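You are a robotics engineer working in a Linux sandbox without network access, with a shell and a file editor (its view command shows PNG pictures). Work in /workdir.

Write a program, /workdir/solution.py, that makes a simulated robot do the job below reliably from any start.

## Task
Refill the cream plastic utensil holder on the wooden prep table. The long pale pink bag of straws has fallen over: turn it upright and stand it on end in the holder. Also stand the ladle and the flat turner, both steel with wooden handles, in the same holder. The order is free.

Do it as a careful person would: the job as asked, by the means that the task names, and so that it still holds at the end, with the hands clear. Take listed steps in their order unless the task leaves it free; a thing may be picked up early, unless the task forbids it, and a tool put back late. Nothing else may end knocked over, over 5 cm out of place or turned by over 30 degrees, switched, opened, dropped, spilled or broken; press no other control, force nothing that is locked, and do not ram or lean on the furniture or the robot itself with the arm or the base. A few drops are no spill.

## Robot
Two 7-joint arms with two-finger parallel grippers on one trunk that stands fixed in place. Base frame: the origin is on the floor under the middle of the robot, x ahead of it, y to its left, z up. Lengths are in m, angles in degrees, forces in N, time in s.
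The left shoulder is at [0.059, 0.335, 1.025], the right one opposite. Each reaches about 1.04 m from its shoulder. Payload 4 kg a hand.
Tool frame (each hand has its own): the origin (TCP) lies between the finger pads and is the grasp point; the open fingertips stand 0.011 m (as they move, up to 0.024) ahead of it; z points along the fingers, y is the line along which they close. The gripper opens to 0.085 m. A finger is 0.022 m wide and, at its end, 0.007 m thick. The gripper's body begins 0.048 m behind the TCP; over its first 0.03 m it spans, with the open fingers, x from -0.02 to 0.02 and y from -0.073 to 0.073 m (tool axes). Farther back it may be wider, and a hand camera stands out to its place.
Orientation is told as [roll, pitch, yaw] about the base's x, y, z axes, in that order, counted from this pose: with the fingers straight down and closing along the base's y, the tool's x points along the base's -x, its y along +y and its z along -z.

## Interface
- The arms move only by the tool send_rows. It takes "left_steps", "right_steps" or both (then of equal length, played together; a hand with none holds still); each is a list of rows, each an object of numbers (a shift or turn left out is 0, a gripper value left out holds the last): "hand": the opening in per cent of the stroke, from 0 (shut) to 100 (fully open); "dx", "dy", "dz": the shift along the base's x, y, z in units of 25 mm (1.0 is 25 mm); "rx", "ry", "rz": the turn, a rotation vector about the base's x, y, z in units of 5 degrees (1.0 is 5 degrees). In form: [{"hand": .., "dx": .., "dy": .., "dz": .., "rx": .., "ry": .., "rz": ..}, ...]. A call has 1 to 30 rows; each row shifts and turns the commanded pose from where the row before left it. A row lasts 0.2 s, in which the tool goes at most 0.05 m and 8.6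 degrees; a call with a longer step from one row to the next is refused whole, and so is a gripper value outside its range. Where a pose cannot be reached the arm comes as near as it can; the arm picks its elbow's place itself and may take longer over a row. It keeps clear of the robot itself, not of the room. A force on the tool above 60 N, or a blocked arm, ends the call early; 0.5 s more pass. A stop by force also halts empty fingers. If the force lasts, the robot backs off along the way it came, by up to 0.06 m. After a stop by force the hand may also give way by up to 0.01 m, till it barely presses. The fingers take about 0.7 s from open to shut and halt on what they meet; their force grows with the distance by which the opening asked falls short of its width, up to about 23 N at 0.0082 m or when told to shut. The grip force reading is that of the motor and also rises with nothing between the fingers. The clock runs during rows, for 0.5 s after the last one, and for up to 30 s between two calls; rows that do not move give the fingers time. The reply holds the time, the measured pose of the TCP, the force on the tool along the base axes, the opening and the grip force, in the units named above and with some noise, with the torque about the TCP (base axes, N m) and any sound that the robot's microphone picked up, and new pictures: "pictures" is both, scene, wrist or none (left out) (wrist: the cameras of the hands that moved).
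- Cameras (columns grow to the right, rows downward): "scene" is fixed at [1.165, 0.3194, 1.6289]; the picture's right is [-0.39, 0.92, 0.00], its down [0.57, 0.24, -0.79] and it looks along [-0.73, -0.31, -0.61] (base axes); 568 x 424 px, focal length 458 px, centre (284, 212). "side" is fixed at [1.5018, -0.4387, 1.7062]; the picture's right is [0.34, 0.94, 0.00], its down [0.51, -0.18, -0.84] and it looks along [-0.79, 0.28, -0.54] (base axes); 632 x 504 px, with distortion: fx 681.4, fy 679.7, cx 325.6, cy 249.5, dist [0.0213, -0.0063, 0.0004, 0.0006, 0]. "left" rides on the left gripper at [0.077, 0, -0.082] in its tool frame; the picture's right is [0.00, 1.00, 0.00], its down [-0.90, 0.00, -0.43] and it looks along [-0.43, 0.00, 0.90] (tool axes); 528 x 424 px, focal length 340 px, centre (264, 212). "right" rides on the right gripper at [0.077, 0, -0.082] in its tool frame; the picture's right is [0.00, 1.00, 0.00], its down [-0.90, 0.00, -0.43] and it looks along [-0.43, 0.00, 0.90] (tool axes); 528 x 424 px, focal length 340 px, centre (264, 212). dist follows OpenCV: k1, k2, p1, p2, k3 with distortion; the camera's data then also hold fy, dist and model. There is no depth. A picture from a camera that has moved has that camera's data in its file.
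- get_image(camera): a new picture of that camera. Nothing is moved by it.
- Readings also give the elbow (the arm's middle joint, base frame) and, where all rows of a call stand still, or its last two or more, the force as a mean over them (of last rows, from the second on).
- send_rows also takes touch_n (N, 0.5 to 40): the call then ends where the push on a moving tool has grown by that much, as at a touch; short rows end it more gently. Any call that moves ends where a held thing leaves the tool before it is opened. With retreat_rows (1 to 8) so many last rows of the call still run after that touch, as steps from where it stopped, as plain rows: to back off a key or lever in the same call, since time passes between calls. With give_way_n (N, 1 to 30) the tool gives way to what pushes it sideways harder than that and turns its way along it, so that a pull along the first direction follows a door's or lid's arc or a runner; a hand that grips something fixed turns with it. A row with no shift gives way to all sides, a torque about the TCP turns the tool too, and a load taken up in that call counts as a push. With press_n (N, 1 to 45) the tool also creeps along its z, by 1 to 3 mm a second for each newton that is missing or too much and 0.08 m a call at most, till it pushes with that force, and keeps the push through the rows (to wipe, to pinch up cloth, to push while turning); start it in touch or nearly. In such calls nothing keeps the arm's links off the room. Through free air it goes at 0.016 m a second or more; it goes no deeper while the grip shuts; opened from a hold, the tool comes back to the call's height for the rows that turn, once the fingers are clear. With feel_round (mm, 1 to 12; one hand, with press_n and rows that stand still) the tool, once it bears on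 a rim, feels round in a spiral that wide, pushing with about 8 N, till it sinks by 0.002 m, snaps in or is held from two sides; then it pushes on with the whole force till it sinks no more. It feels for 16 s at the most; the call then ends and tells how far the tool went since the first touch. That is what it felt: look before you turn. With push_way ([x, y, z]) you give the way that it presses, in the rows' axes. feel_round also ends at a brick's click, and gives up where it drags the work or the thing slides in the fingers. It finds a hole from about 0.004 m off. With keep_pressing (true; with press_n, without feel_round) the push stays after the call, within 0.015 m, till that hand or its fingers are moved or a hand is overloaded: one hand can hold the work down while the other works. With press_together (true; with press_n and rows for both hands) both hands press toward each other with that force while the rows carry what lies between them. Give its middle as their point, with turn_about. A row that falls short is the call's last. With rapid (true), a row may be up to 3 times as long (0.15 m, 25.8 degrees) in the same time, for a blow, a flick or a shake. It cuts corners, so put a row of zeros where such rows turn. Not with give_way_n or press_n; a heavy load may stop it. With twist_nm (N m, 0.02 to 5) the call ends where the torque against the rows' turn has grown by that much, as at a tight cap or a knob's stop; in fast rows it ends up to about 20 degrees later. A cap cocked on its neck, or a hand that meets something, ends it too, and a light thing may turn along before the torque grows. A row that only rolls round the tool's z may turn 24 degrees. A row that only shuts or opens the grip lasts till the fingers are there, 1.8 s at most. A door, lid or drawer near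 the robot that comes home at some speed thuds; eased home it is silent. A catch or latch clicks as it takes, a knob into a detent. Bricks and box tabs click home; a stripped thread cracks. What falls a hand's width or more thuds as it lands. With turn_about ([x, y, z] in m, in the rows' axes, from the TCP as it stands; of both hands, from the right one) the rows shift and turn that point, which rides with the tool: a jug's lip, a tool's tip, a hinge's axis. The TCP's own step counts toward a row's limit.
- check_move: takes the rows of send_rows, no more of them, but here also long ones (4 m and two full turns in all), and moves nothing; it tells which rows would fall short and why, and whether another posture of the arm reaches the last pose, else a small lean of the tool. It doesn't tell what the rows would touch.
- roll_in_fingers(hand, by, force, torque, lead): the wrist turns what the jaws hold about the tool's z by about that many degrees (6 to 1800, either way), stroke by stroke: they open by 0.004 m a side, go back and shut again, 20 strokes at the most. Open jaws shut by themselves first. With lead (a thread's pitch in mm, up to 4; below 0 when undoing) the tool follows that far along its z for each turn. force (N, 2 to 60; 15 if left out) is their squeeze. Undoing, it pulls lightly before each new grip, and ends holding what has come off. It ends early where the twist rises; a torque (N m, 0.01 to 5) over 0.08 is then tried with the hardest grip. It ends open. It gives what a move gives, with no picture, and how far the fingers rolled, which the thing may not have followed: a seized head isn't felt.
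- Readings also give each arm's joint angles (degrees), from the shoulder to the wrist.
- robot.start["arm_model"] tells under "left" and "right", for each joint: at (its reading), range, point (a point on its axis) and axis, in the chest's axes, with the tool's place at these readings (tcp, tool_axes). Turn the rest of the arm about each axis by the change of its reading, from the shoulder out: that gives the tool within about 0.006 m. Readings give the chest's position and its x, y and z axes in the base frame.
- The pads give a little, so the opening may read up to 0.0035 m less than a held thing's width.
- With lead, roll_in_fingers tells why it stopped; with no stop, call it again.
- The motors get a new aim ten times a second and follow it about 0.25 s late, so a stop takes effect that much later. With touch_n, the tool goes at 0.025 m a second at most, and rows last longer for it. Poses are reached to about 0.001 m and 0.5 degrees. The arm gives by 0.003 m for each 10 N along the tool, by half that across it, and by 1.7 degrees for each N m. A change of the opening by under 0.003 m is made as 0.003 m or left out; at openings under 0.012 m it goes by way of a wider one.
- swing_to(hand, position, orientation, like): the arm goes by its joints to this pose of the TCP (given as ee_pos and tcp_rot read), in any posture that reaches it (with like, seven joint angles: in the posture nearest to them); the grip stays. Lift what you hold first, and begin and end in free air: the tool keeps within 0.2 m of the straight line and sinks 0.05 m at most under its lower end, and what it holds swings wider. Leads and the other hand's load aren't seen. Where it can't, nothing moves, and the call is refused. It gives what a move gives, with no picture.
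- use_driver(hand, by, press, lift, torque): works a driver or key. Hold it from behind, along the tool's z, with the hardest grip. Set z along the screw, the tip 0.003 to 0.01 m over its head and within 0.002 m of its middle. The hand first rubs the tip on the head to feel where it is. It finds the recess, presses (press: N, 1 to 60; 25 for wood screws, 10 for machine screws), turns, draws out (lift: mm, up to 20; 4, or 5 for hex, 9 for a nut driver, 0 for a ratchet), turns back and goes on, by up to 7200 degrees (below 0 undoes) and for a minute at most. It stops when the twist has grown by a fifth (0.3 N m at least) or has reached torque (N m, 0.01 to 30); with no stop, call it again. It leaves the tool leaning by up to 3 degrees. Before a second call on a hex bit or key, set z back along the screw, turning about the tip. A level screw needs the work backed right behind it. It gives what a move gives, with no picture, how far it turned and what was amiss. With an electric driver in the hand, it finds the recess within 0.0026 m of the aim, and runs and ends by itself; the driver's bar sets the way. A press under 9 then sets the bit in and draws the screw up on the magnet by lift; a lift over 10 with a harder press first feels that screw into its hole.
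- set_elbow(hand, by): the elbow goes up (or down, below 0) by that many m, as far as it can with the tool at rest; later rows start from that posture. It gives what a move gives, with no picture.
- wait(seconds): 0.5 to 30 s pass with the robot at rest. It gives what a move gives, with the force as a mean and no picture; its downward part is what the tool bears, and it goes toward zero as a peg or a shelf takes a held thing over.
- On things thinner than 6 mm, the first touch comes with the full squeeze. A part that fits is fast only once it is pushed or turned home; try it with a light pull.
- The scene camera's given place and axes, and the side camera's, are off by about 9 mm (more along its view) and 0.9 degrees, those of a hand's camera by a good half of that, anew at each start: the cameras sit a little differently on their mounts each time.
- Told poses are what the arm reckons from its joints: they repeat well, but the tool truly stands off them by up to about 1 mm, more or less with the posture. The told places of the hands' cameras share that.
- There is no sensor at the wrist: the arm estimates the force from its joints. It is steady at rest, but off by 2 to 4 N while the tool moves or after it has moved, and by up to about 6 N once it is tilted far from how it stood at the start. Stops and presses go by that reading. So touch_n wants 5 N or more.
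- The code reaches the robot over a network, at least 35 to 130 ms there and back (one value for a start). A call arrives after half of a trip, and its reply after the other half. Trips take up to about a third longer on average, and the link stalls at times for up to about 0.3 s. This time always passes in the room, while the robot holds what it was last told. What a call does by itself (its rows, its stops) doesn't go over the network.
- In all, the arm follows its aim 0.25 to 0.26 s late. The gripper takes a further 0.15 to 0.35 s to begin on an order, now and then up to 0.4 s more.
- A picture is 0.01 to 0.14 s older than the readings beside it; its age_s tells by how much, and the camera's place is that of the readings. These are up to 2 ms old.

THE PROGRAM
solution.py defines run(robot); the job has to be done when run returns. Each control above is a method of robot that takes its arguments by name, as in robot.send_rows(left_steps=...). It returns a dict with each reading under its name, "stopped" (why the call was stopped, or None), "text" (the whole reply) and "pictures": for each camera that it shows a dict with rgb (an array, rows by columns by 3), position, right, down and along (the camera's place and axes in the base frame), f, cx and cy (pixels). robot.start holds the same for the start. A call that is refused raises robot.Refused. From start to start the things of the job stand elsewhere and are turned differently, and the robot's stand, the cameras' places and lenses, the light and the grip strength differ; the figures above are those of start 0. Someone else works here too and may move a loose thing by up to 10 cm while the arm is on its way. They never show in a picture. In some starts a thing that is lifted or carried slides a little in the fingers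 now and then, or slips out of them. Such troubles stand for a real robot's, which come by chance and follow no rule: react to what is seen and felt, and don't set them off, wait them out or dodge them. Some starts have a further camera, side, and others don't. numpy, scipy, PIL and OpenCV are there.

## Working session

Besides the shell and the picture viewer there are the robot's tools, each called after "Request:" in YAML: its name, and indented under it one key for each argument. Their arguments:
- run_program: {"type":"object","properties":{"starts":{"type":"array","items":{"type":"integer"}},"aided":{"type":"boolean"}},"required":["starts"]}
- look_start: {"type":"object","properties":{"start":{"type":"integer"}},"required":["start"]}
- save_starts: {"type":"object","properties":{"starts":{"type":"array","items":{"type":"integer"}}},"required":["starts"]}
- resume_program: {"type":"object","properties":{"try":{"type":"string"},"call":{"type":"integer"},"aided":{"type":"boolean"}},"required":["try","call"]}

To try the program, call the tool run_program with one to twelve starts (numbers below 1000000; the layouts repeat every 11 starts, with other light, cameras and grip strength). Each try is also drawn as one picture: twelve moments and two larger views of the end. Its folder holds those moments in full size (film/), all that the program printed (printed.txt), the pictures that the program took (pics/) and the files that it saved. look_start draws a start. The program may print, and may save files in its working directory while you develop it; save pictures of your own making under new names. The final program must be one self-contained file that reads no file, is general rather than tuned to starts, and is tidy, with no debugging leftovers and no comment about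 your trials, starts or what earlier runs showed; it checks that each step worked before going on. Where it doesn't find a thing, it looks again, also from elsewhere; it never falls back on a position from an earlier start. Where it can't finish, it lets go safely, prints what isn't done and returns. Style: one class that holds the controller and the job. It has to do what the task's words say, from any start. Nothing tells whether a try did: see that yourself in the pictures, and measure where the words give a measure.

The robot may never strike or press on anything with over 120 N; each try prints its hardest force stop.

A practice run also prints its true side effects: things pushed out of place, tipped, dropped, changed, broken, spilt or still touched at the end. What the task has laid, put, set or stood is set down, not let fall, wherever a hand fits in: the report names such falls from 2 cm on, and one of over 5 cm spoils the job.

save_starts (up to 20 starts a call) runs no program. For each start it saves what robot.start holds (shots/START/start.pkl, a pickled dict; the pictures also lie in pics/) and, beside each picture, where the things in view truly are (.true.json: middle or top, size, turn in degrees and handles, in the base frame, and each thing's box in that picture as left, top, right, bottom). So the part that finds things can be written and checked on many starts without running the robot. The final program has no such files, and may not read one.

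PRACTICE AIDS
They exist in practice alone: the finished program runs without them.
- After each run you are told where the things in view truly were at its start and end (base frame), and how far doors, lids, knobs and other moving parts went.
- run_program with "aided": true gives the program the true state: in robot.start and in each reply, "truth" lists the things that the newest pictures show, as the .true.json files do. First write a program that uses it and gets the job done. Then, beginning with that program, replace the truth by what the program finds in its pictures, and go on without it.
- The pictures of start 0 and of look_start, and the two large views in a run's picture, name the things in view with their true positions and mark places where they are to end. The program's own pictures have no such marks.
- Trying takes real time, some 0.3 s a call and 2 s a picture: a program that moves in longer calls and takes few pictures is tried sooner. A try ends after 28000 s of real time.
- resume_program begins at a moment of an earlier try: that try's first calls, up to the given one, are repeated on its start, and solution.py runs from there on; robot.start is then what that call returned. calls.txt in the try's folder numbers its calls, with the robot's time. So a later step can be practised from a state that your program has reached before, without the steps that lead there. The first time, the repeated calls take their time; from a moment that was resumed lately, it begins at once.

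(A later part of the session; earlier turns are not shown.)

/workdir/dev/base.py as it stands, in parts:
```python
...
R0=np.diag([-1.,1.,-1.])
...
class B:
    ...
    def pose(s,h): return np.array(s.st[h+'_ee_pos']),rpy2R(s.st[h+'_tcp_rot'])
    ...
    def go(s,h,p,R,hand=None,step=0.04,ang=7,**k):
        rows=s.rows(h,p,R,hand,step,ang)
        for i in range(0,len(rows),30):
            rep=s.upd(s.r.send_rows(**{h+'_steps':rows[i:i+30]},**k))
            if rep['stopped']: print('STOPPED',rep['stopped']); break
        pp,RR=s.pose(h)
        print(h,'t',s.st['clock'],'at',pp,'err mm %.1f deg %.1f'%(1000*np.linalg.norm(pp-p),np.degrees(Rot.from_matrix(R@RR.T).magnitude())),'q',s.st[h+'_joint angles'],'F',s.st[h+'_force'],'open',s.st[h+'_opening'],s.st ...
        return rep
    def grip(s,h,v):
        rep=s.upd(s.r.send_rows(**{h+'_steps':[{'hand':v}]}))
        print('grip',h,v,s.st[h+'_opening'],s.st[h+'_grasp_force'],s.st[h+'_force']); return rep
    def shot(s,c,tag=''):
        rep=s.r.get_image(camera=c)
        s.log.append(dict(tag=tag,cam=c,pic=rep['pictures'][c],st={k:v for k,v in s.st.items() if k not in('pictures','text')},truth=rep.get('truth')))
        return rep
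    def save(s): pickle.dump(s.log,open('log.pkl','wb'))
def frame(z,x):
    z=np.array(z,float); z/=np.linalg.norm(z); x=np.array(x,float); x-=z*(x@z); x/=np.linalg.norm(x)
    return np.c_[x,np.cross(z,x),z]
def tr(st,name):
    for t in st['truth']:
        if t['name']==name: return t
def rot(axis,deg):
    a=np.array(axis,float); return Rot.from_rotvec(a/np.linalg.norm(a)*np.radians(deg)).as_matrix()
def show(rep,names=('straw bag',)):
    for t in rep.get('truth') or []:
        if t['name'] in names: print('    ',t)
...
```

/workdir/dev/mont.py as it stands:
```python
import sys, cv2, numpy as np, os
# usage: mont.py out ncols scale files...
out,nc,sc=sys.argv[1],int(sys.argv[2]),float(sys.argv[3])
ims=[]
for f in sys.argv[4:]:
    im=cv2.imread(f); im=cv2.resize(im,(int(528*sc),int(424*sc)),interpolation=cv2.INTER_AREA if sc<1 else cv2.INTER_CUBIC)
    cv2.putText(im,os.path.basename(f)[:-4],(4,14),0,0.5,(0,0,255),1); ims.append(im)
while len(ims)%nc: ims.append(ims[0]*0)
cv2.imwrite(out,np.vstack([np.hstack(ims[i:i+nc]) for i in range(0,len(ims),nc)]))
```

View /workdir/dev/m.png

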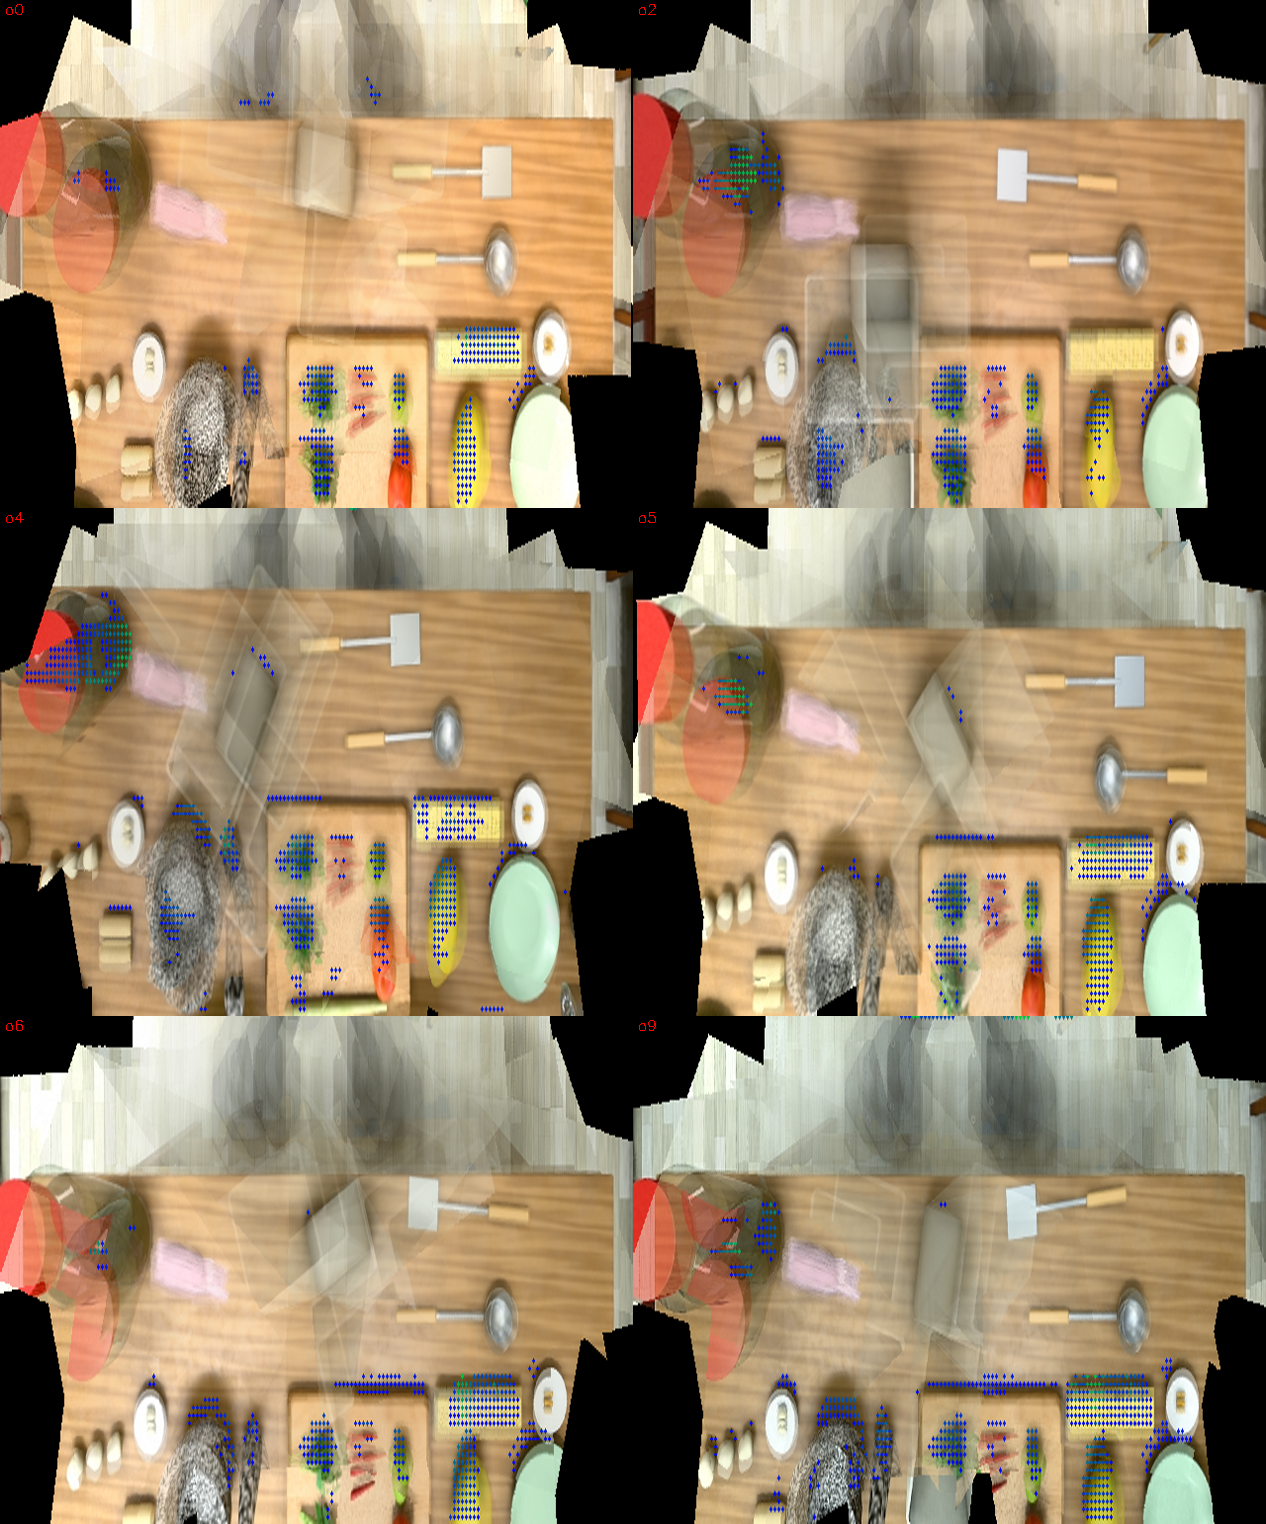

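```bash
cd /workdir; ls runs; ls runs/004_start0 runs/004_start0/pics; cat runs/004_start0/printed.txt | cut -c1-330 | head -70
```

```text
002_start0
003_start0
004_start0
005_start0
005_start2
005_start4
005_start5
005_start6
005_start9
runs/004_start0:
calls.txt
film
film.png
log.pkl
pics
printed.txt
solution.py

runs/004_start0/pics:
000_left.json
000_left.png
000_right.json
000_right.png
000_scene.json
000_scene.png
000_side.json
000_side.png
008_right.json
008_right.png
011_right.json
011_right.png
013_right.json
013_right.png
015_right.json
015_right.png
017_right.json
017_right.png
020_right.json
020_right.png
021_side.json
021_side.png
023_right.json
023_right.png
027_left.json
027_left.png
030_left.json
030_left.png
032_left.json
032_left.png
039_left.json
039_left.png
042_left.json
042_left.png
043_right.json
043_right.png
045_left.json
045_left.png
046_right.json
046_right.png
047_scene.json
047_scene.png
049_left.json
049_left.png
050_right.json
050_right.png
052_left.json
052_left.png
053_right.json
053_right.png
055_left.json
055_left.png
056_right.json
056_right.png
059_right.json
059_right.png
061_right.json
061_right.png
065_left.json
065_left.png
066_right.json
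066_right.png
068_left.json
068_left.png
070_left.json
070_left.png
071_side.json
071_side.png
074_left.json
074_left.png
076_left.json
076_left.png
078_left.json
078_left.png
left t 3.2 at [0.421  0.2496 1.1997] err mm 1.1 deg 0.1 q [-3.6, 9.7, -20.5, 68.2, 3.4, 102.7, 74.2] F [0.2, -0.1, 0.2] open 0.0853 0.0
right t 7.0 at [ 0.5225 -0.3261  1.1496] err mm 1.6 deg 0.2 q [13.8, 21.3, 22.5, 62.1, -7.9, 98.0, 85.2] F [0.0, -0.3, 0.1] open 0.0853 0.1
right t 9.4 at [ 0.5235 -0.3238  0.8528] err mm 1.0 deg 0.4 q [11.9, 34.0, 17.3, 99.6, -13.4, 48.4, 90.7] F [0.5, 0.7, 0.4] open 0.0853 0.0
right t 12.1 at [ 0.5228 -0.3248  0.8033] err mm 0.5 deg 0.1 q [10.7, 38.8, 15.3, 102.4, -14.6, 40.7, 91.7] F [1.4, 1.3, 0.3] open 0.0853 0.1
grip right 70 0.0601 0.1 [1.4, 1.3, 0.4]
     {'name': 'straw bag', 'centre': [0.526, -0.31, 0.795], 'size': [0.06, 0.034, 0.19], 'yaw': 169.0, 'tilt': 92, 'foot_top_z': [0.773, 0.818]}
grip right 60 0.0512 0.3 [1.4, 1.1, 0.5]
     {'name': 'straw bag', 'centre': [0.524, -0.313, 0.794], 'corners': [[0.481, -0.399, 0.79], [0.533, -0.409, 0.801], [0.56, -0.226, 0.788], [0.529, -0.22, 0.788]], 'top_z': 0.812}
grip right 50 0.0416 0.9 [1.4, 1.1, 0.6]
     {'name': 'straw bag', 'centre': [0.524, -0.313, 0.794], 'corners': [[0.481, -0.398, 0.79], [0.534, -0.409, 0.801], [0.561, -0.226, 0.788], [0.516, -0.229, 0.799]], 'top_z': 0.813}
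grip right 40 0.0321 1.4 [1.3, -1.1, 0.1]
     {'name': 'straw bag', 'centre': [0.524, -0.313, 0.795], 'corners': [[0.48, -0.397, 0.794], [0.534, -0.408, 0.802], [0.56, -0.225, 0.789], [0.528, -0.22, 0.791]], 'top_z': 0.815}
grip right 30 0.0248 2.0 [0.2, -1.6, 1.8]
     {'name': 'straw bag', 'centre': [0.524, -0.313, 0.796], 'corners': [[0.48, -0.396, 0.794], [0.535, -0.407, 0.802], [0.559, -0.226, 0.79], [0.527, -0.22, 0.79]], 'top_z': 0.818}
right t 27.0 at [ 0.5242 -0.3244  1.0481] err mm 2.2 deg 0.2 q [14.9, 22.1, 21.5, 79.6, -7.8, 79.9, 85.7] F [1.2, 1.7, -1.7] open 0.0248 1.5
     {'name': 'straw bag', 'centre': [0.526, -0.313, 1.032], 'corners': [[0.482, -0.395, 1.032], [0.536, -0.406, 1.039], [0.561, -0.229, 1.016], [0.517, -0.231, 1.031]], 'top_z': 1.06}
right t 30.5 at [ 0.4993 -0.1698  1.0608] err mm 1.1 deg 0.4 q [-20.0, 44.8, -1.7, 102.7, -73.4, 99.4, 148.4] F [1.7, 0.9, 3.9] open 0.0248 1.2
     {'name': 'straw bag', 'centre': [0.498, -0.16, 1.071], 'corners': [[0.472, -0.146, 1.107], [0.472, -0.175, 1.008], [0.525, -0.171, 1.007], [0.528, -0.149, 1.008]], 'top_z': 1.163}
[2.9, 3.1, 3.3]
left t 35.9 at [0.4992 0.0201 1.0497] err mm 0.9 deg 0.4 q [-21.7, 54.0, -33.3, 107.8, -81.4, 71.1, 155.2] F [-3.0, -0.4, 2.6] open 0.0853 0.0
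     {'name': 'straw bag', 'centre': [0.498, -0.16, 1.071], 'corners': [[0.472, -0.146, 1.107], [0.472, -0.176, 1.008], [0.525, -0.171, 1.007], [0.528, -0.148, 1.007]], 'top_z': 1.163}
right t 39.2 at [ 0.5016 -0.1703  1.061 ] err mm 1.9 deg 7.8 q [-7.4, 33.4, 12.6, 144.7, -114.5, 95.0, 174.7] F [-0.2, 3.3, 3.1] open 0.0248 1.0
left t 41.9 at [ 0.6057 -0.0244  1.0498] err mm 15.4 deg 4.4 q [6.2, 87.9, -32.7, 9.1, -61.2, 114.9, 93.1] F [-0.1, 1.2, 0.5] open 0.0853 0.1
left t 44.5 at [0.5009 0.0207 1.1497] err mm 1.2 deg 0.4 q [-24.2, 41.9, -37.0, 105.4, -82.7, 72.6, 141.4] F [-0.7, 0.4, 1.0] open 0.0853 0.1
right t 46.5 at [ 0.4995 -0.1705  1.0595] err mm 0.9 deg 0.2 q [-16.3, 44.3, 4.1, 103.2, -75.0, 102.2, 149.6] F [3.4, 2.8, 3.1] open 0.0248 1.0
left t 50.2 at [0.4504 0.0014 1.2181] err mm 2.4 deg 1.2 q [38.9, 32.9, -2.0, 28.7, 0.5, 117.4, 49.7] F [1.7, 0.5, 0.6] open 0.0853 0.1
left t 53.7 at [ 0.4686 -0.0821  1.2285] err mm 0.1 deg 0.5 q [58.6, 32.8, 15.8, 30.9, 6.0, 102.9, -44.5] F [-0.1, 0.2, 1.1] open 0.0592 0.0
left t 55.3 at [ 0.4683 -0.1223  1.2277] err mm 39.7 deg 0.4 q [57.4, 44.0, 15.5, 8.3, 4.3, 114.6, -45.4] F [0.1, 0.0, 1.6] open 0.0592 0.0
left t 59.4 at [ 0.4923 -0.1623  1.1629] err mm 0.4 deg 0.4 q [58.2, 48.4, 15.0, 13.1, 4.0, 106.4, -47.4] F [-0.3, -0.7, 1.8] open 0.0592 0.0
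grip left 40 0.0344 0.0 [-0.4, -0.5, 2.0]
     {'name': 'straw bag', 'centre': [0.498, -0.161, 1.07], 'corners': [[0.472, -0.146, 1.106], [0.473, -0.177, 1.007], [0.526, -0.173, 1.008], [0.529, -0.151, 1.007]], 'top_z': 1.163}
grip left 25 0.0211 0.2 [-0.4, -0.5, 2.0]
     {'name': 'straw bag', 'centre': [0.498, -0.162, 1.07], 'corners': [[0.472, -0.148, 1.107], [0.473, -0.176, 1.007], [0.526, -0.173, 1.007], [0.529, -0.15, 1.007]], 'top_z': 1.162}
grip left 12 0.0076 0.9 [-0.4, -0.5, 1.8]
     {'name': 'straw bag', 'centre': [0.498, -0.162, 1.071], 'corners': [[0.471, -0.149, 1.108], [0.473, -0.176, 1.007], [0.526, -0.173, 1.007], [0.529, -0.15, 1.007]], 'top_z': 1.162}
grip right 100 0.0848 0.1 [1.4, 3.5, 3.2]
     {'name': 'straw bag', 'centre': [0.495, -0.161, 1.066], 'corners': [[0.467, -0.153, 1.014], [0.468, -0.173, 1.0], [0.52, -0.17, 1.0], [0.525, -0.148, 1.0]], 'top_z': 1.162}
right t 68.8 at [ 0.5004 -0.3187  1.0604] err mm 1.4 deg 0.4 q [-43.8, 51.9, -16.6, 87.6, -56.7, 103.4, 138.5] F [2.4, 1.5, 2.9] open 0.0848 0.1
     {'name': 'straw bag', 'centre': [0.495, -0.163, 1.066], 'corners': [[0.471, -0.15, 1.106], [0.467, -0.175, 1.0], [0.52, -0.172, 0.999], [0.524, -0.15, 0.999]], 'top_z': 1.161}
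left t 70.0 at [ 0.4926 -0.1614  1.1712] err mm 41.5 deg 0.2 q [56.7, 52.2, 15.7, 2.4, 2.8, 113.0, -47.0] F [-1.0, 0.3, -0.1] open 0.0076 1.1
left t 72.6 at [0.4613 0.0063 1.1929] err mm 0.3 deg 0.2 q [55.0, 16.4, 13.9, 63.8, 7.0, 83.8, -33.9] F [-0.3, -0.7, 1.4] open 0.0104 0.0
left t 74.8 at [0.4609 0.0058 0.9931] err mm 0.8 deg 0.3 q [57.3, 20.2, 15.0, 95.9, 9.0, 48.5, -40.8] F [-0.8, -1.0, 1.3] open 0.0104 0.0
left t 76.6 at [0.4611 0.0067 0.9673] err mm 0.7 deg 0.4 q [56.4, 21.7, 14.6, 98.9, 8.4, 43.7, -40.8] F [-1.5, -2.4, 1.8] open 0.0104 0.1
     {'name': 'straw bag', 'centre': [0.379, -0.103, 0.016], 'corners': [[0.294, -0.099, 0.013], [0.298, -0.15, 0.027], [0.472, -0.094, 0.012], [0.464, -0.063, 0.011]], 'top_z': 0.037}
grip left 45 0.0384 0.1 [-1.4, -2.3, 1.8]
     {'name': 'straw bag', 'centre': [0.379, -0.103, 0.016], 'corners': [[0.294, -0.099, 0.013], [0.298, -0.15, 0.027], [0.472, -0.094, 0.012], [0.464, -0.063, 0.011]], 'top_z': 0.037}
left t 79.8 at [0.4619 0.0062 1.0926] err mm 0.4 deg 0.3 q [55.9, 16.3, 13.8, 82.3, 8.2, 65.8, -37.3] F [0.7, -0.5, 0.0] open 0.0384 0.0
     {'name': 'straw bag', 'centre': [0.379, -0.103, 0.016], 'corners': [[0.294, -0.099, 0.013], [0.298, -0.15, 0.027], [0.472, -0.094, 0.012], [0.464, -0.063, 0.011]], 'top_z': 0.037}
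     {'name': 'straw bag', 'centre': [0.379, -0.103, 0.016], 'corners': [[0.294, -0.099, 0.013], [0.298, -0.15, 0.027], [0.472, -0.094, 0.012], [0.464, -0.063, 0.011]], 'top_z': 0.037}
```

```bash
cd /workdir; cat dev/base.py > solution.py; cat >> solution.py <<'E'
def run(robot):
    b=B(robot); h='right'
    t=tr(b.st,'straw bag'); c=np.array(t['centre']); a=np.array([np.cos(np.radians(t['yaw']-90)),np.sin(np.radians(t['yaw']-90)),0])
    H=tr(b.st,'utensil holder')
    R=frame(-Z,a); g=c+a*(0.095-0.025); g[2]=0.78+0.027
    b.go('left',[0.42,0.35,1.2],R0)
    b.go(h,g+0.3*Z,R); b.go(h,g+0.03*Z,R); b.go(h,g,R,step=0.015)
    b.grip(h,30); b.grip(h,0)
    def see():
        rep=b.shot('side'); t=tr(rep,'straw bag'); p,_=b.pose(h); d=np.array(t['centre'])-p
        print('   hang',d.round(3),'deg off vertical %.1f'%np.degrees(np.arccos(-d[2]/np.linalg.norm(d))),t.get('corners'),t.get('top_z'))
        b.shot(h); return d/np.linalg.norm(d)
    b.go(h,g+0.06*Z,R,step=0.015); see()
    b.go(h,g+0.25*Z,R,step=0.03); d=see()
    p=g+0.38*Z
    for i in range(2):
        v=np.cross(d,-Z); R=rot(v,min(30,np.degrees(np.arcsin(np.linalg.norm(v)))*1.2))@R
        b.go(h,p,R,step=0.03,ang=5); d=see(); print('tool z',R[:,2].round(2))
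    b.save()
E
```

```text
(no output)
```

Request:
run_program:
  starts: [0]
  aided: true

```text
start 0: the program ran to its end; ended at 25 s after 18 calls; force stops 0; side effects: farbag4 is still touched; picture: runs/006_start0/film.png
truly, at the start (base frame, m): ladle middle [0.58, 0.342, 0.793], turned 90.0 degrees; turner middle [0.47, 0.34, 0.784], turned 90.0 degrees; straw bag middle [0.526, -0.31, 0.795], turned 169.0 degrees; utensil holder middle [0.471, 0.02, 0.885], turned 82.0 degrees
truly, at the end (base frame, m): ladle middle [0.58, 0.342, 0.793], turned 90.0 degrees; turner middle [0.47, 0.34, 0.784], turned 90.0 degrees; straw bag middle [0.536, -0.246, 1.104]; sour plum jar middle [0.48, -0.48, 0.88], turned 90.0 degrees; stone pestle middle [0.74, -0.165, 0.865], turned 90.0 degrees; utensil holder middle [0.471, 0.02, 0.885], turned 82.0 degrees; stone mortar middle [0.77, -0.28, 0.823], turned 90.0 degrees
left t 1.6 at [0.4203 0.3505 1.2002] err mm 0.6 deg 0.1 q [-38.1, 11.0, -45.1, 69.2, 7.8, 102.8, 175.3] F [0.4, 0.1, 0.0] open 0.0853 0.1
right t 5.4 at [ 0.5395 -0.2419  1.1057] err mm 1.4 deg 0.2 q [21.4, 24.6, 19.2, 64.9, -7.9, 91.8, 75.1] F [0.3, 1.6, 1.6] open 0.0853 0.1
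right t 7.5 at [ 0.5387 -0.2405  0.8373] err mm 1.1 deg 0.3 q [20.0, 37.6, 14.9, 95.8, -12.3, 48.0, 79.1] F [0.2, 0.5, 0.5] open 0.0853 0.1
right t 8.8 at [ 0.5391 -0.2417  0.807 ] err mm 0.5 deg 0.2 q [20.1, 40.8, 15.4, 96.8, -14.3, 44.5, 80.9] F [1.8, -0.3, 0.9] open 0.0853 0.1
grip right 30 0.0252 0.2 [1.6, -0.2, 1.1]
grip right 0 0.0028 6.9 [1.4, -0.3, 1.5]
right t 17.7 at [ 0.5397 -0.2416  0.8673] err mm 0.6 deg 0.1 q [20.8, 35.2, 16.3, 93.7, -11.8, 52.9, 78.7] F [0.2, 0.0, -1.5] open 0.0028 6.5
   hang [-0.017 -0.064 -0.042] deg off vertical 57.6 [[0.48, -0.383, 0.791], [0.532, -0.397, 0.8], [0.545, -0.224, 0.846], [0.542, -0.223, 0.858]] 0.865
right t 20.0 at [ 0.5394 -0.241   1.0566] err mm 0.5 deg 0.2 q [21.7, 25.0, 18.5, 73.2, -7.8, 83.1, 75.0] F [-0.2, -0.1, -0.6] open 0.0028 6.6
   hang [-0.014 -0.032 -0.074] deg off vertical 25.5 [[0.482, -0.302, 0.918], [0.532, -0.324, 0.904], [0.545, -0.222, 1.036], [0.543, -0.223, 1.04]] 1.051
right t 22.4 at [ 0.5396 -0.2415  1.1872] err mm 0.4 deg 0.3 q [3.6, 14.4, 15.5, 71.9, -33.1, 87.0, 90.0] F [1.7, 1.2, 2.5] open 0.0028 6.6
   hang [-0.006 -0.019 -0.081] deg off vertical 13.4 [[0.496, -0.283, 1.034], [0.545, -0.305, 1.022], [0.548, -0.216, 1.176], [0.545, -0.216, 1.175]] 1.188
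tool z [ 0.21  0.46 -0.87]
right t 24.2 at [ 0.5391 -0.2405  1.1868] err mm 0.9 deg 0.3 q [-5.2, 13.6, 15.0, 82.4, -49.5, 84.8, 103.2] F [1.2, 0.8, 0.4] open 0.0028 6.5
   hang [-0.001 -0.005 -0.083] deg off vertical 3.2 [[0.504, -0.249, 1.054], [0.536, -0.279, 1.016], [0.565, -0.26, 1.052], [0.548, -0.213, 1.184]] 1.193
tool z [ 0.27  0.67 -0.69]
```

```bash
cd /workdir; ls runs/006_start0/pics/*.png; python3 dev/mont.py dev/m.png 4 0.75 $(ls runs/006_start0/pics/0[01][0-9]_side.png | tail -4) $(ls runs/006_start0/pics/0[01][0-9]_right.png | tail -4)
```

```text
runs/006_start0/pics/000_left.png
runs/006_start0/pics/000_right.png
runs/006_start0/pics/000_scene.png
runs/006_start0/pics/000_side.png
runs/006_start0/pics/011_side.png
runs/006_start0/pics/012_right.png
runs/006_start0/pics/014_side.png
runs/006_start0/pics/015_right.png
runs/006_start0/pics/018_side.png
runs/006_start0/pics/019_right.png
runs/006_start0/pics/021_side.png
runs/006_start0/pics/022_right.png
```

View /workdir/dev/m.png

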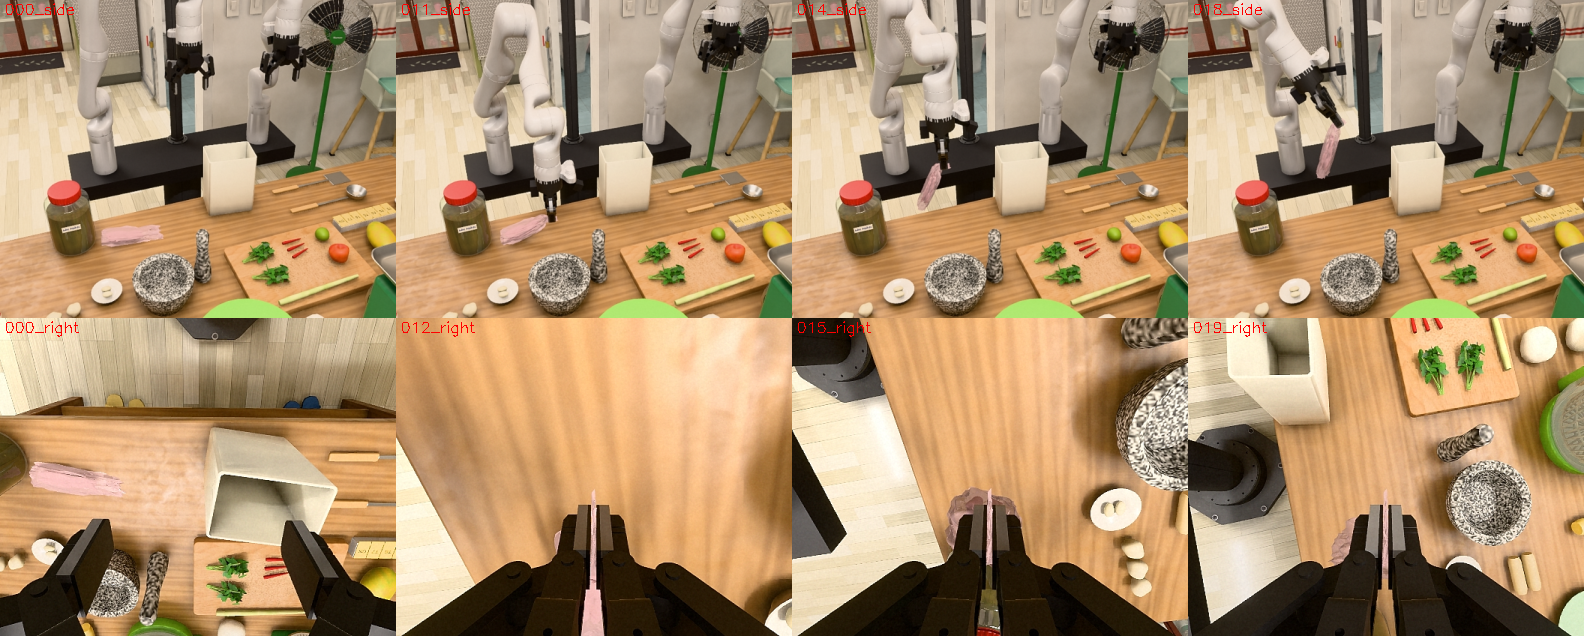

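```bash
cd /workdir
cat dev/base.py > solution.py; cat >> solution.py <<'E'
def run(robot):
    b=B(robot); h='left'
    H=tr(b.st,'utensil holder'); hc=np.array(H['centre']); hx=rot(Z,H['yaw'])@[1,0,0]; hy=np.cross(Z,hx)
    if hy[0]<0: hy=-hy
    if hx[1]<0: hx=-hx
    b.grip('right',0); b.grip('right',100)
    b.go('right',[0.45,-0.4,1.2],R0)
    T={n:tr(b.st,n) for n in ('ladle','turner')}
    for n,L,lean,fy in (('ladle',0.284,8,0.008),('turner',0.30,-6,-0.018)):
        t=T[n]; a=-rot(Z,t['yaw'])@[1,0,0]; d=0.035
        g=np.array(t['centre'])+a*(L/2-d); g[2]=0.78+0.004+0.0215
        tilt=20
        zt=-Z*np.cos(np.radians(tilt))-a*np.sin(np.radians(tilt)); R=frame(zt,a); g=g*[1,1,0]+Z*(0.78+0.0285)+a*0.024*np.sin(np.radians(tilt))
        b.go(h,g+0.3*Z,R,hand=45); b.go(h,g+0.03*Z,R); b.go(h,g,R,step=0.01,touch_n=6); b.grip(h,0)
        def see():
            rep=b.shot('scene'); show(rep,(n,)); b.shot(h)
        see()
        b.go(h,g+0.05*Z,R,step=0.015); see()
        b.go(h,g+0.35*Z,R,step=0.03); see()
        To=frame(a,Z); foot=np.array(t['centre'])*[1,1,0]+0.784*Z-a*L/2
        gr=To.T@(g-foot); gR=To.T@R
        up=np.cos(np.radians(lean))*Z+np.sin(np.radians(lean))*hy
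        Tn=frame(up,-hy); f=hc*[1,1,0]+0.784*Z+0.033*hx+fy*hy
        R2=Tn@gR; p2=f+Tn@gr
        Rm=rot(Z,80)@R
        b.go(h,[0.45,0.25,1.3],Rm)
        b.go(h,p2+0.25*Z,R2); see()
        b.go(h,p2+0.02*Z,R2,step=0.025); see()
        b.go(h,p2-0.01*Z,R2,step=0.005,touch_n=5); see()
        b.grip(h,50); see()
        p,R=b.pose(h); b.go(h,p-0.07*R[:,2]+0.02*Z,R,step=0.02); b.go(h,p-0.07*R[:,2]+0.25*Z,R); see()
        b.go(h,[0.45,0.25,1.25],Rm)
    b.save()
E
```

```text
(no output)
```

Request:
run_program:
  starts: [0]
  aided: true

```text
start 0: the program ran to its end; ended at 75 s after 63 calls; force stops 0; side effects: none; picture: runs/007_start0/film.png
truly, at the start (base frame, m): ladle middle [0.58, 0.342, 0.793], turned 90.0 degrees; turner middle [0.47, 0.34, 0.784], turned 90.0 degrees; straw bag middle [0.526, -0.31, 0.795], turned 169.0 degrees; utensil holder middle [0.471, 0.02, 0.885], turned 82.0 degrees
truly, at the end (base frame, m): ladle middle [0.498, 0.045, 0.922], turned 176.0 degrees; turner middle [0.442, 0.055, 0.933], turned -9.0 degrees; straw bag middle [0.526, -0.31, 0.795], turned 169.0 degrees; sour plum jar middle [0.48, -0.48, 0.88], turned 90.0 degrees; utensil holder middle [0.471, 0.013, 0.885], turned 83.0 degrees
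truly, parts that move: morning pill box sunday lid turns from 0 (shut) to 110 (open) degrees: -0 at the start, -0 to -0 on the way, -0 at the end; morning pill box saturday lid turns from 0 (shut) to 110 (open) degrees: -0 at the start, -0 to -0 on the way, -0 at the end; morning pill box friday lid turns from 0 (shut) to 110 (open) degrees: -0 at the start, -0 to -0 on the way, -0 at the end; morning pill box thursday lid turns from 0 (shut) to 110 (open) degrees: -0 at the start, -0 to -0 on the way, -0 at the end; morning pill box wednesday lid turns from 0 (shut) to 110 (open) degrees: -0 at the start, -0 to -0 on the way, -0 at the end; morning pill box tuesday lid turns from 0 (shut) to 110 (open) degrees: -0 at the start, -0 to -0 on the way, -0 at the end
1, 'foot_top_z': [0.778, 0.79]}
left t 52.0 at [0.4698 0.2162 0.859 ] err mm 0.8 deg 0.3 q [36.3, 35.0, 12.6, 100.0, 13.0, 55.0, 56.1] F [-1.0, 0.0, -1.1] open 0.0181 22.5
     {'name': 'turner', 'centre': [0.469, 0.339, 0.834], 'size': [0.3, 0.066, 0.009], 'yaw': 90.0, 'tilt': 1, 'foot_top_z': [0.827, 0.84]}
left t 55.0 at [0.4694 0.218  1.1595] err mm 1.7 deg 0.1 q [35.6, 21.0, 12.8, 63.2, 14.2, 104.0, 69.1] F [0.1, 1.1, -0.6] open 0.0181 23.0
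     {'name': 'turner', 'centre': [0.469, 0.34, 1.135], 'size': [0.3, 0.066, 0.009], 'yaw': 90.0, 'tilt': 1, 'foot_top_z': [1.129, 1.141]}
left t 56.8 at [0.4649 0.2262 1.1953] err mm 108.4 deg 59.4 q [39.2, 26.8, 30.8, 49.6, 4.1, 117.4, 61.1] F [0.5, -0.7, -1.7] open 0.0181 22.8
left t 60.8 at [0.4052 0.0628 1.3027] err mm 0.5 deg 0.2 q [17.6, -15.4, -43.7, 110.4, 68.2, 49.9, -89.8] F [-4.9, 0.0, 2.9] open 0.0181 23.2
     {'name': 'turner', 'centre': [0.442, 0.057, 1.183], 'size': [0.3, 0.066, 0.009], 'yaw': -9.0, 'tilt': 96, 'foot_top_z': [1.033, 1.332]}
left t 63.8 at [0.4053 0.0624 1.072 ] err mm 1.2 deg 0.2 q [32.1, 24.7, -58.3, 140.3, 101.6, 91.3, -150.7] F [-3.2, -0.1, 1.7] open 0.0181 22.9
     {'name': 'turner', 'centre': [0.442, 0.056, 0.952], 'size': [0.3, 0.066, 0.009], 'yaw': -14.0, 'tilt': 97, 'foot_top_z': [0.802, 1.102]}
STOPPED stopped in row 6 (left hand): the force on the tool changed by as much as was asked; the commanded pose now lies on the row's line, as far along as the tool got
left t 66.0 at [0.4056 0.0621 1.0529] err mm 9.8 deg 0.6 q [36.3, 29.9, -55.3, 142.2, 103.2, 96.3, -156.5] F [-2.8, -1.1, 3.5] open 0.0181 22.8
     {'name': 'turner', 'centre': [0.442, 0.056, 0.933], 'size': [0.3, 0.066, 0.009], 'yaw': -13.0, 'tilt': 97, 'foot_top_z': [0.784, 1.083]}
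grip left 50 0.0424 0.1 [-2.8, -0.9, 3.3]
     {'name': 'turner', 'centre': [0.442, 0.055, 0.933], 'size': [0.3, 0.066, 0.009], 'yaw': -9.0, 'tilt': 97, 'foot_top_z': [0.784, 1.083]}
left t 69.4 at [0.3383 0.072  1.0885] err mm 0.8 deg 0.2 q [44.2, 20.6, -62.3, 141.4, 86.4, 97.2, -153.7] F [-4.2, -0.2, 2.6] open 0.0424 0.0
left t 71.5 at [0.3384 0.0722 1.3208] err mm 1.7 deg 0.2 q [32.2, -19.3, -41.0, 109.5, 64.4, 62.2, -88.3] F [-2.3, -0.1, 2.4] open 0.0424 0.0
     {'name': 'turner', 'centre': [0.442, 0.055, 0.933], 'size': [0.3, 0.066, 0.009], 'yaw': -9.0, 'tilt': 97, 'foot_top_z': [0.784, 1.083]}
left t 75.1 at [0.4288 0.2148 1.2616] err mm 42.7 deg 19.0 q [17.7, 15.2, 0.5, 48.3, 0.1, 117.5, -7.3] F [0.6, -0.2, 0.9] open 0.042 0.0
```

```bash
cd /workdir; head -34 runs/007_start0/printed.txt | cut -c1-200
```

```text
grip right 0 0.0 17.1 [0.0, -0.6, 0.3]
grip right 100 0.0848 0.1 [-0.1, -0.5, 0.4]
right t 7.4 at [ 0.45   -0.3992  1.1999] err mm 0.8 deg 0.1 q [-45.3, 19.3, -56.3, 62.8, 16.7, 105.4, 175.1] F [-1.1, -1.0, -1.1] open 0.0848 0.0
left t 10.8 at [0.5802 0.2264 1.1087] err mm 0.5 deg 0.1 q [16.7, 36.8, -12.4, 47.2, 26.0, 104.8, 67.6] F [-1.2, 0.3, 1.3] open 0.0384 0.0
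left t 13.6 at [0.5805 0.2265 0.8387] err mm 0.6 deg 0.2 q [16.0, 47.5, -10.7, 78.7, 28.8, 66.0, 51.6] F [-0.5, -0.5, -0.5] open 0.0384 0.1
left t 15.4 at [0.5797 0.2274 0.8074] err mm 1.3 deg 0.2 q [16.3, 50.0, -10.0, 80.0, 29.7, 62.5, 50.0] F [0.0, 0.6, 0.9] open 0.0384 0.0
grip left 0 0.0181 23.1 [0.3, 0.0, 2.7]
     {'name': 'ladle', 'centre': [0.58, 0.342, 0.793], 'size': [0.284, 0.068, 0.026], 'yaw': 90.0, 'tilt': 0, 'foot_top_z': [0.78, 0.806]}
left t 19.1 at [0.5807 0.2276 0.8586] err mm 1.1 deg 0.2 q [15.6, 45.8, -11.1, 77.8, 28.2, 68.2, 52.9] F [0.3, 0.1, -0.3] open 0.0181 22.8
     {'name': 'ladle', 'centre': [0.581, 0.342, 0.843], 'size': [0.284, 0.068, 0.026], 'yaw': 90.0, 'tilt': 0, 'foot_top_z': [0.829, 0.857]}
left t 22.0 at [0.5793 0.2262 1.1581] err mm 1.0 deg 0.4 q [18.5, 38.6, -11.0, 34.5, 27.3, 114.6, 71.9] F [-0.6, -0.2, -1.0] open 0.0181 22.9
     {'name': 'ladle', 'centre': [0.578, 0.341, 1.144], 'size': [0.284, 0.068, 0.026], 'yaw': 90.0, 'tilt': 0, 'foot_top_z': [1.13, 1.157]}
left t 24.1 at [0.5652 0.2287 1.1718] err mm 173.7 deg 71.5 q [29.4, 39.0, 26.5, 31.8, 3.4, 117.4, 75.5] F [-0.4, 0.4, 0.0] open 0.0181 22.5
left t 28.2 at [0.4949 0.049  1.2927] err mm 1.1 deg 0.4 q [62.1, -2.9, 5.7, 94.2, 55.9, 53.6, -68.6] F [-3.2, -0.3, 3.0] open 0.0181 22.8
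     {'name': 'ladle', 'centre': [0.494, 0.05, 1.177], 'size': [0.284, 0.068, 0.026], 'yaw': 169.0, 'tilt': 82, 'foot_top_z': [1.034, 1.319]}
left t 31.2 at [0.494  0.0504 1.0612] err mm 1.4 deg 0.4 q [58.6, 10.7, 3.3, 126.7, 100.5, 40.9, -131.7] F [-3.2, -0.5, 2.2] open 0.0181 23.2
     {'name': 'ladle', 'centre': [0.493, 0.05, 0.945], 'size': [0.284, 0.068, 0.026], 'yaw': 175.0, 'tilt': 82, 'foot_top_z': [0.803, 1.088]}
STOPPED stopped in row 6 (left hand): the force on the tool changed by as much as was asked; the commanded pose now lies on the row's line, as far along as the tool got
left t 33.5 at [0.4964 0.0504 1.0385] err mm 6.6 deg 0.5 q [60.1, 13.7, 6.0, 129.0, 107.5, 40.6, -140.0] F [-3.2, 0.3, 2.9] open 0.0181 22.2
     {'name': 'ladle', 'centre': [0.494, 0.05, 0.923], 'size': [0.284, 0.068, 0.026], 'yaw': 174.0, 'tilt': 81, 'foot_top_z': [0.78, 1.065]}
grip left 50 0.0424 0.0 [-3.1, 0.3, 3.8]
     {'name': 'ladle', 'centre': [0.497, 0.049, 0.922], 'size': [0.284, 0.068, 0.026], 'yaw': 173.0, 'tilt': 81, 'foot_top_z': [0.78, 1.064]}
left t 37.1 at [0.4342 0.0596 1.0914] err mm 0.9 deg 0.2 q [66.4, 2.2, 1.0, 129.3, 87.7, 47.7, -122.6] F [-2.2, -1.3, 2.7] open 0.042 0.0
left t 39.0 at [0.4359 0.0597 1.3214] err mm 0.8 deg 0.4 q [65.3, -8.1, 0.1, 93.4, 55.6, 63.9, -68.8] F [-3.0, -0.7, 2.6] open 0.042 0.1
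     {'name': 'ladle', 'centre': [0.497, 0.049, 0.922], 'size': [0.284, 0.068, 0.026], 'yaw': 173.0, 'tilt': 81, 'foot_top_z': [0.78, 1.064]}
left t 41.9 at [0.4468 0.1995 1.2689] err mm 54.0 deg 22.0 q [35.2, 17.2, 29.4, 45.3, -9.2, 117.2, -2.0] F [1.0, -0.8, -0.7] open 0.042 0.1
left t 45.0 at [0.4693 0.2161 1.1087] err mm 1.0 deg 0.3 q [36.1, 21.1, 12.4, 72.5, 13.9, 95.2, 66.3] F [0.1, 0.1, 0.4] open 0.0379 0.1
left t 47.0 at [0.4702 0.2167 0.8386] err mm 0.2 deg 0.3 q [36.9, 37.1, 13.4, 101.0, 12.7, 52.0, 55.6] F [0.5, 0.8, 0.0] open 0.0379 0.1
left t 48.8 at [0.4694 0.2174 0.8083] err mm 0.9 deg 0.2 q [36.7, 40.3, 13.2, 102.4, 12.9, 47.7, 54.4] F [0.4, 0.5, 1.5] open 0.0379 0.1
grip left 0 0.0181 23.4 [0.1, 1.0, 0.7]
     {'name': 'turner', 'centre': [0.47, 0.34, 0.784], 'size': [0.3, 0.066, 0.009], 'yaw': 90.0, 'tilt': 1, 'foot_top_z': [0.778, 0.79]}
left t 52.0 at [0.4698 0.2162 0.859 ] err mm 0.8 deg 0.3 q [36.3, 35.0, 12.6, 100.0, 13.0, 55.0, 56.1] F [-1.0, 0.0, -1.1] open 0.0181 22.5
     {'name': 'turner', 'centre': [0.469, 0.339, 0.834], 'size': [0.3, 0.066, 0.009], 'yaw': 90.0, 'tilt': 1, 'foot_top_z': [0.827, 0.84]}
left t 55.0 at [0.4694 0.218  1.1595] err mm 1.7 deg 0.1 q [35.6, 21.0, 12.8, 63.2, 14.2, 104.0, 69.1] F [0.1, 1.1, -0.6] open 0.0181 23.0
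```

View /workdir/runs/007_start0/film.png

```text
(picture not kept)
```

```bash
cd /workdir
cat dev/base.py > solution.py; cat >> solution.py <<'E'
def run(robot):
    b=B(robot); h='right'
    t=tr(b.st,'straw bag'); c=np.array(t['centre']); a=np.array([np.cos(np.radians(t['yaw']-90)),np.sin(np.radians(t['yaw']-90)),0])
    H=tr(b.st,'utensil holder'); hc=np.array(H['centre']); hx=rot(Z,H['yaw'])@[1,0,0]
    if hx[1]<0: hx=-hx
    R=frame(-Z,a); g=c+a*(0.095-0.018); g[2]=0.78+0.027
    b.go('left',[0.42,0.35,1.2],rot(Z,90)@R0)
    b.go('left',[0.35,0.30,1.15],frame([0.75,-0.6,-0.1],Z))
    b.go(h,g+0.3*Z,R); b.shot(h); b.go(h,g+0.03*Z,R); b.go(h,g,R,step=0.015)
    b.grip(h,0)
    def see(*cams):
        for cam in cams: rep=b.shot(cam)
        t=tr(rep,'straw bag'); p,_=b.pose(h)
        if t is None: return
        d=np.array(t['centre'])-p
        print('   hang',d.round(3),'deg off vertical %.1f'%np.degrees(np.arccos(-d[2]/np.linalg.norm(d))),t['centre'],t.get('corners'),t.get('top_z'))
    b.go(h,g+0.25*Z,R,step=0.03); see('scene')
    th=np.radians(35); R=frame(hx*np.sin(th)-Z*np.cos(th),Z); p=hc*[1,1,0]+hx*0.042+Z*0.965
    b.go(h,g+0.4*Z,R,step=0.04,ang=6)
    b.go(h,p+0.22*Z,R,step=0.03); see('left',h,'scene')
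    b.go(h,p+0.1*Z,R,step=0.03); see('left','scene')
    b.go(h,p,R,step=0.015,touch_n=6); see('left',h,'scene')
    b.grip(h,22); see(h,'scene')
    b.go(h,p-0.025*R[:,2],R,step=0.01,hand=30); see(h,'scene')
    b.grip(h,60)
    b.go(h,p-0.1*R[:,2],R,step=0.02); see(h,'scene')
    b.go(h,hc*[1,1,0]+1.12*Z,frame(-Z,hx)); see(h)
    b.r.wait(seconds=2); see(h,'scene')
    b.save()
E
```

```text
(no output)
```

Request:
run_program:
  starts: [0]
  aided: true

```text
start 0: the program ran to its end; ended at 53 s after 36 calls; force stops 0; side effects: utensil box tipped; mortar pestle tipped; utensil box was pushed out of place; mortar pestle was pushed out of place; utensil box was dropped, not set down; picture: runs/008_start0/film.png
truly, at the start (base frame, m): ladle middle [0.58, 0.342, 0.793], turned 90.0 degrees; turner middle [0.47, 0.34, 0.784], turned 90.0 degrees; straw bag middle [0.526, -0.31, 0.795], turned 169.0 degrees; utensil holder middle [0.471, 0.02, 0.885], turned 82.0 degrees
truly, at the end (base frame, m): ladle middle [0.58, 0.342, 0.793], turned 90.0 degrees; utensil box top [0.525, -0.166, 0.826], turned 95.0 degrees; turner middle [0.47, 0.34, 0.784], turned 90.0 degrees; straw bag middle [0.619, -0.158, 0.84]; utensil holder middle [0.615, -0.159, 0.872], turned 95.0 degrees; basil bunch middle [0.74, 0.0, 0.816], turned 100.0 degrees; chilli middle [0.72, 0.12, 0.807], turned 90.0 degrees; chilli middle [0.745, 0.12, 0.807], turned 98.0 degrees; chilli middle [0.77, 0.12, 0.807], turned 106.0 degrees; lime middle [0.74, 0.21, 0.822], turned 90.0 degrees
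truly, parts that move: morning pill box sunday lid turns from 0 (shut) to 110 (open) degrees: -0 at the start, -0 to -0 on the way, -0 at the end; morning pill box saturday lid turns from 0 (shut) to 110 (open) degrees: -0 at the start, -0 to -0 on the way, -0 at the end; morning pill box friday lid turns from 0 (shut) to 110 (open) degrees: -0 at the start, -0 to -0 on the way, -0 at the end
.56, -0.308, 0.898], [0.544, -0.222, 1.034], [0.519, -0.237, 1.016]] 1.051
right t 20.8 at [ 0.5407 -0.2348  1.2064] err mm 0.7 deg 0.3 q [-2.4, 20.8, 13.1, 62.0, -40.3, 99.5, 90.6] F [0.2, 1.0, 2.1] open 0.002 17.3
right t 24.5 at [0.4774 0.0611 1.1859] err mm 1.2 deg 0.2 q [31.4, 18.4, 4.6, 69.0, -31.0, 73.0, 58.6] F [2.1, 0.3, 0.6] open 0.002 17.9
   hang [-0.   -0.01 -0.09] deg off vertical 6.4 [0.477, 0.051, 1.096] [[0.446, 0.034, 1.02], [0.496, 0.013, 1.01], [0.506, 0.05, 1.099], [0.462, 0.08, 1.135]] 1.182
right t 27.3 at [0.4764 0.0613 1.065 ] err mm 0.5 deg 0.3 q [31.1, 20.8, 3.7, 87.8, -36.4, 55.2, 71.1] F [0.9, 1.0, 2.3] open 0.002 17.5
   hang [ 0.001 -0.008 -0.09 ] deg off vertical 5.3 [0.477, 0.053, 0.975] [[0.445, 0.039, 0.912], [0.498, 0.021, 0.888], [0.506, 0.054, 0.978], [0.46, 0.079, 1.015]] 1.061
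right t 32.2 at [0.4773 0.0613 0.9642] err mm 1.0 deg 0.3 q [29.2, 27.1, 1.1, 98.1, -45.1, 41.9, 84.7] F [1.9, -0.6, 2.8] open 0.002 17.5
   hang [ 0.005 -0.003 -0.089] deg off vertical 3.7 [0.482, 0.058, 0.875] [[0.454, 0.045, 0.81], [0.508, 0.031, 0.787], [0.517, 0.049, 0.812], [0.463, 0.082, 0.915]] 0.96
grip right 22 0.0148 0.0 [-0.1, -0.1, 4.2]
   hang [ 0.004 -0.005 -0.095] deg off vertical 3.9 [0.482, 0.057, 0.872] [[0.454, 0.043, 0.808], [0.509, 0.03, 0.785], [0.518, 0.049, 0.809], [0.461, 0.081, 0.91]] 0.963
right t 39.7 at [0.4747 0.0475 0.9812] err mm 4.3 deg 0.2 q [28.1, 24.7, 1.4, 98.7, -44.2, 43.9, 84.4] F [2.0, 2.7, -4.9] open 0.0181 0.1
   hang [ 0.005 -0.004 -0.097] deg off vertical 3.7 [0.48, 0.044, 0.884] [[0.452, 0.03, 0.821], [0.504, 0.017, 0.822], [0.515, 0.036, 0.821], [0.459, 0.067, 0.921]] 0.974
grip right 60 0.0181 0.1 [2.0, 0.4, -1.3]
right t 47.7 at [0.469  0.0031 1.049 ] err mm 2.7 deg 0.0 q [24.8, 17.4, 3.7, 95.8, -39.2, 54.8, 80.3] F [1.3, 1.6, -4.2] open 0.0181 0.2
   hang [ 0.005 -0.003 -0.099] deg off vertical 3.4 [0.474, 0.0, 0.95] [[0.446, -0.014, 0.888], [0.5, -0.027, 0.865], [0.509, -0.006, 0.901], [0.452, 0.024, 0.987]] 1.04
right t 50.4 at [0.4702 0.0193 1.1196] err mm 1.1 deg 0.4 q [46.1, 33.0, 13.1, 47.8, -6.9, 99.9, 45.5] F [1.9, -1.4, 0.8] open 0.0512 0.1
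   hang [ 0.149 -0.177 -0.28 ] deg off vertical 39.6 [0.619, -0.158, 0.84] [[0.538, -0.18, 0.806], [0.695, -0.18, 0.866], [0.704, -0.148, 0.877], [0.535, -0.129, 0.805]] 0.889
   hang [ 0.149 -0.177 -0.28 ] deg off vertical 39.6 [0.619, -0.158, 0.84] [[0.538, -0.18, 0.806], [0.696, -0.18, 0.866], [0.705, -0.146, 0.876], [0.535, -0.129, 0.804]] 0.888
```

View /workdir/runs/008_start0/film.png

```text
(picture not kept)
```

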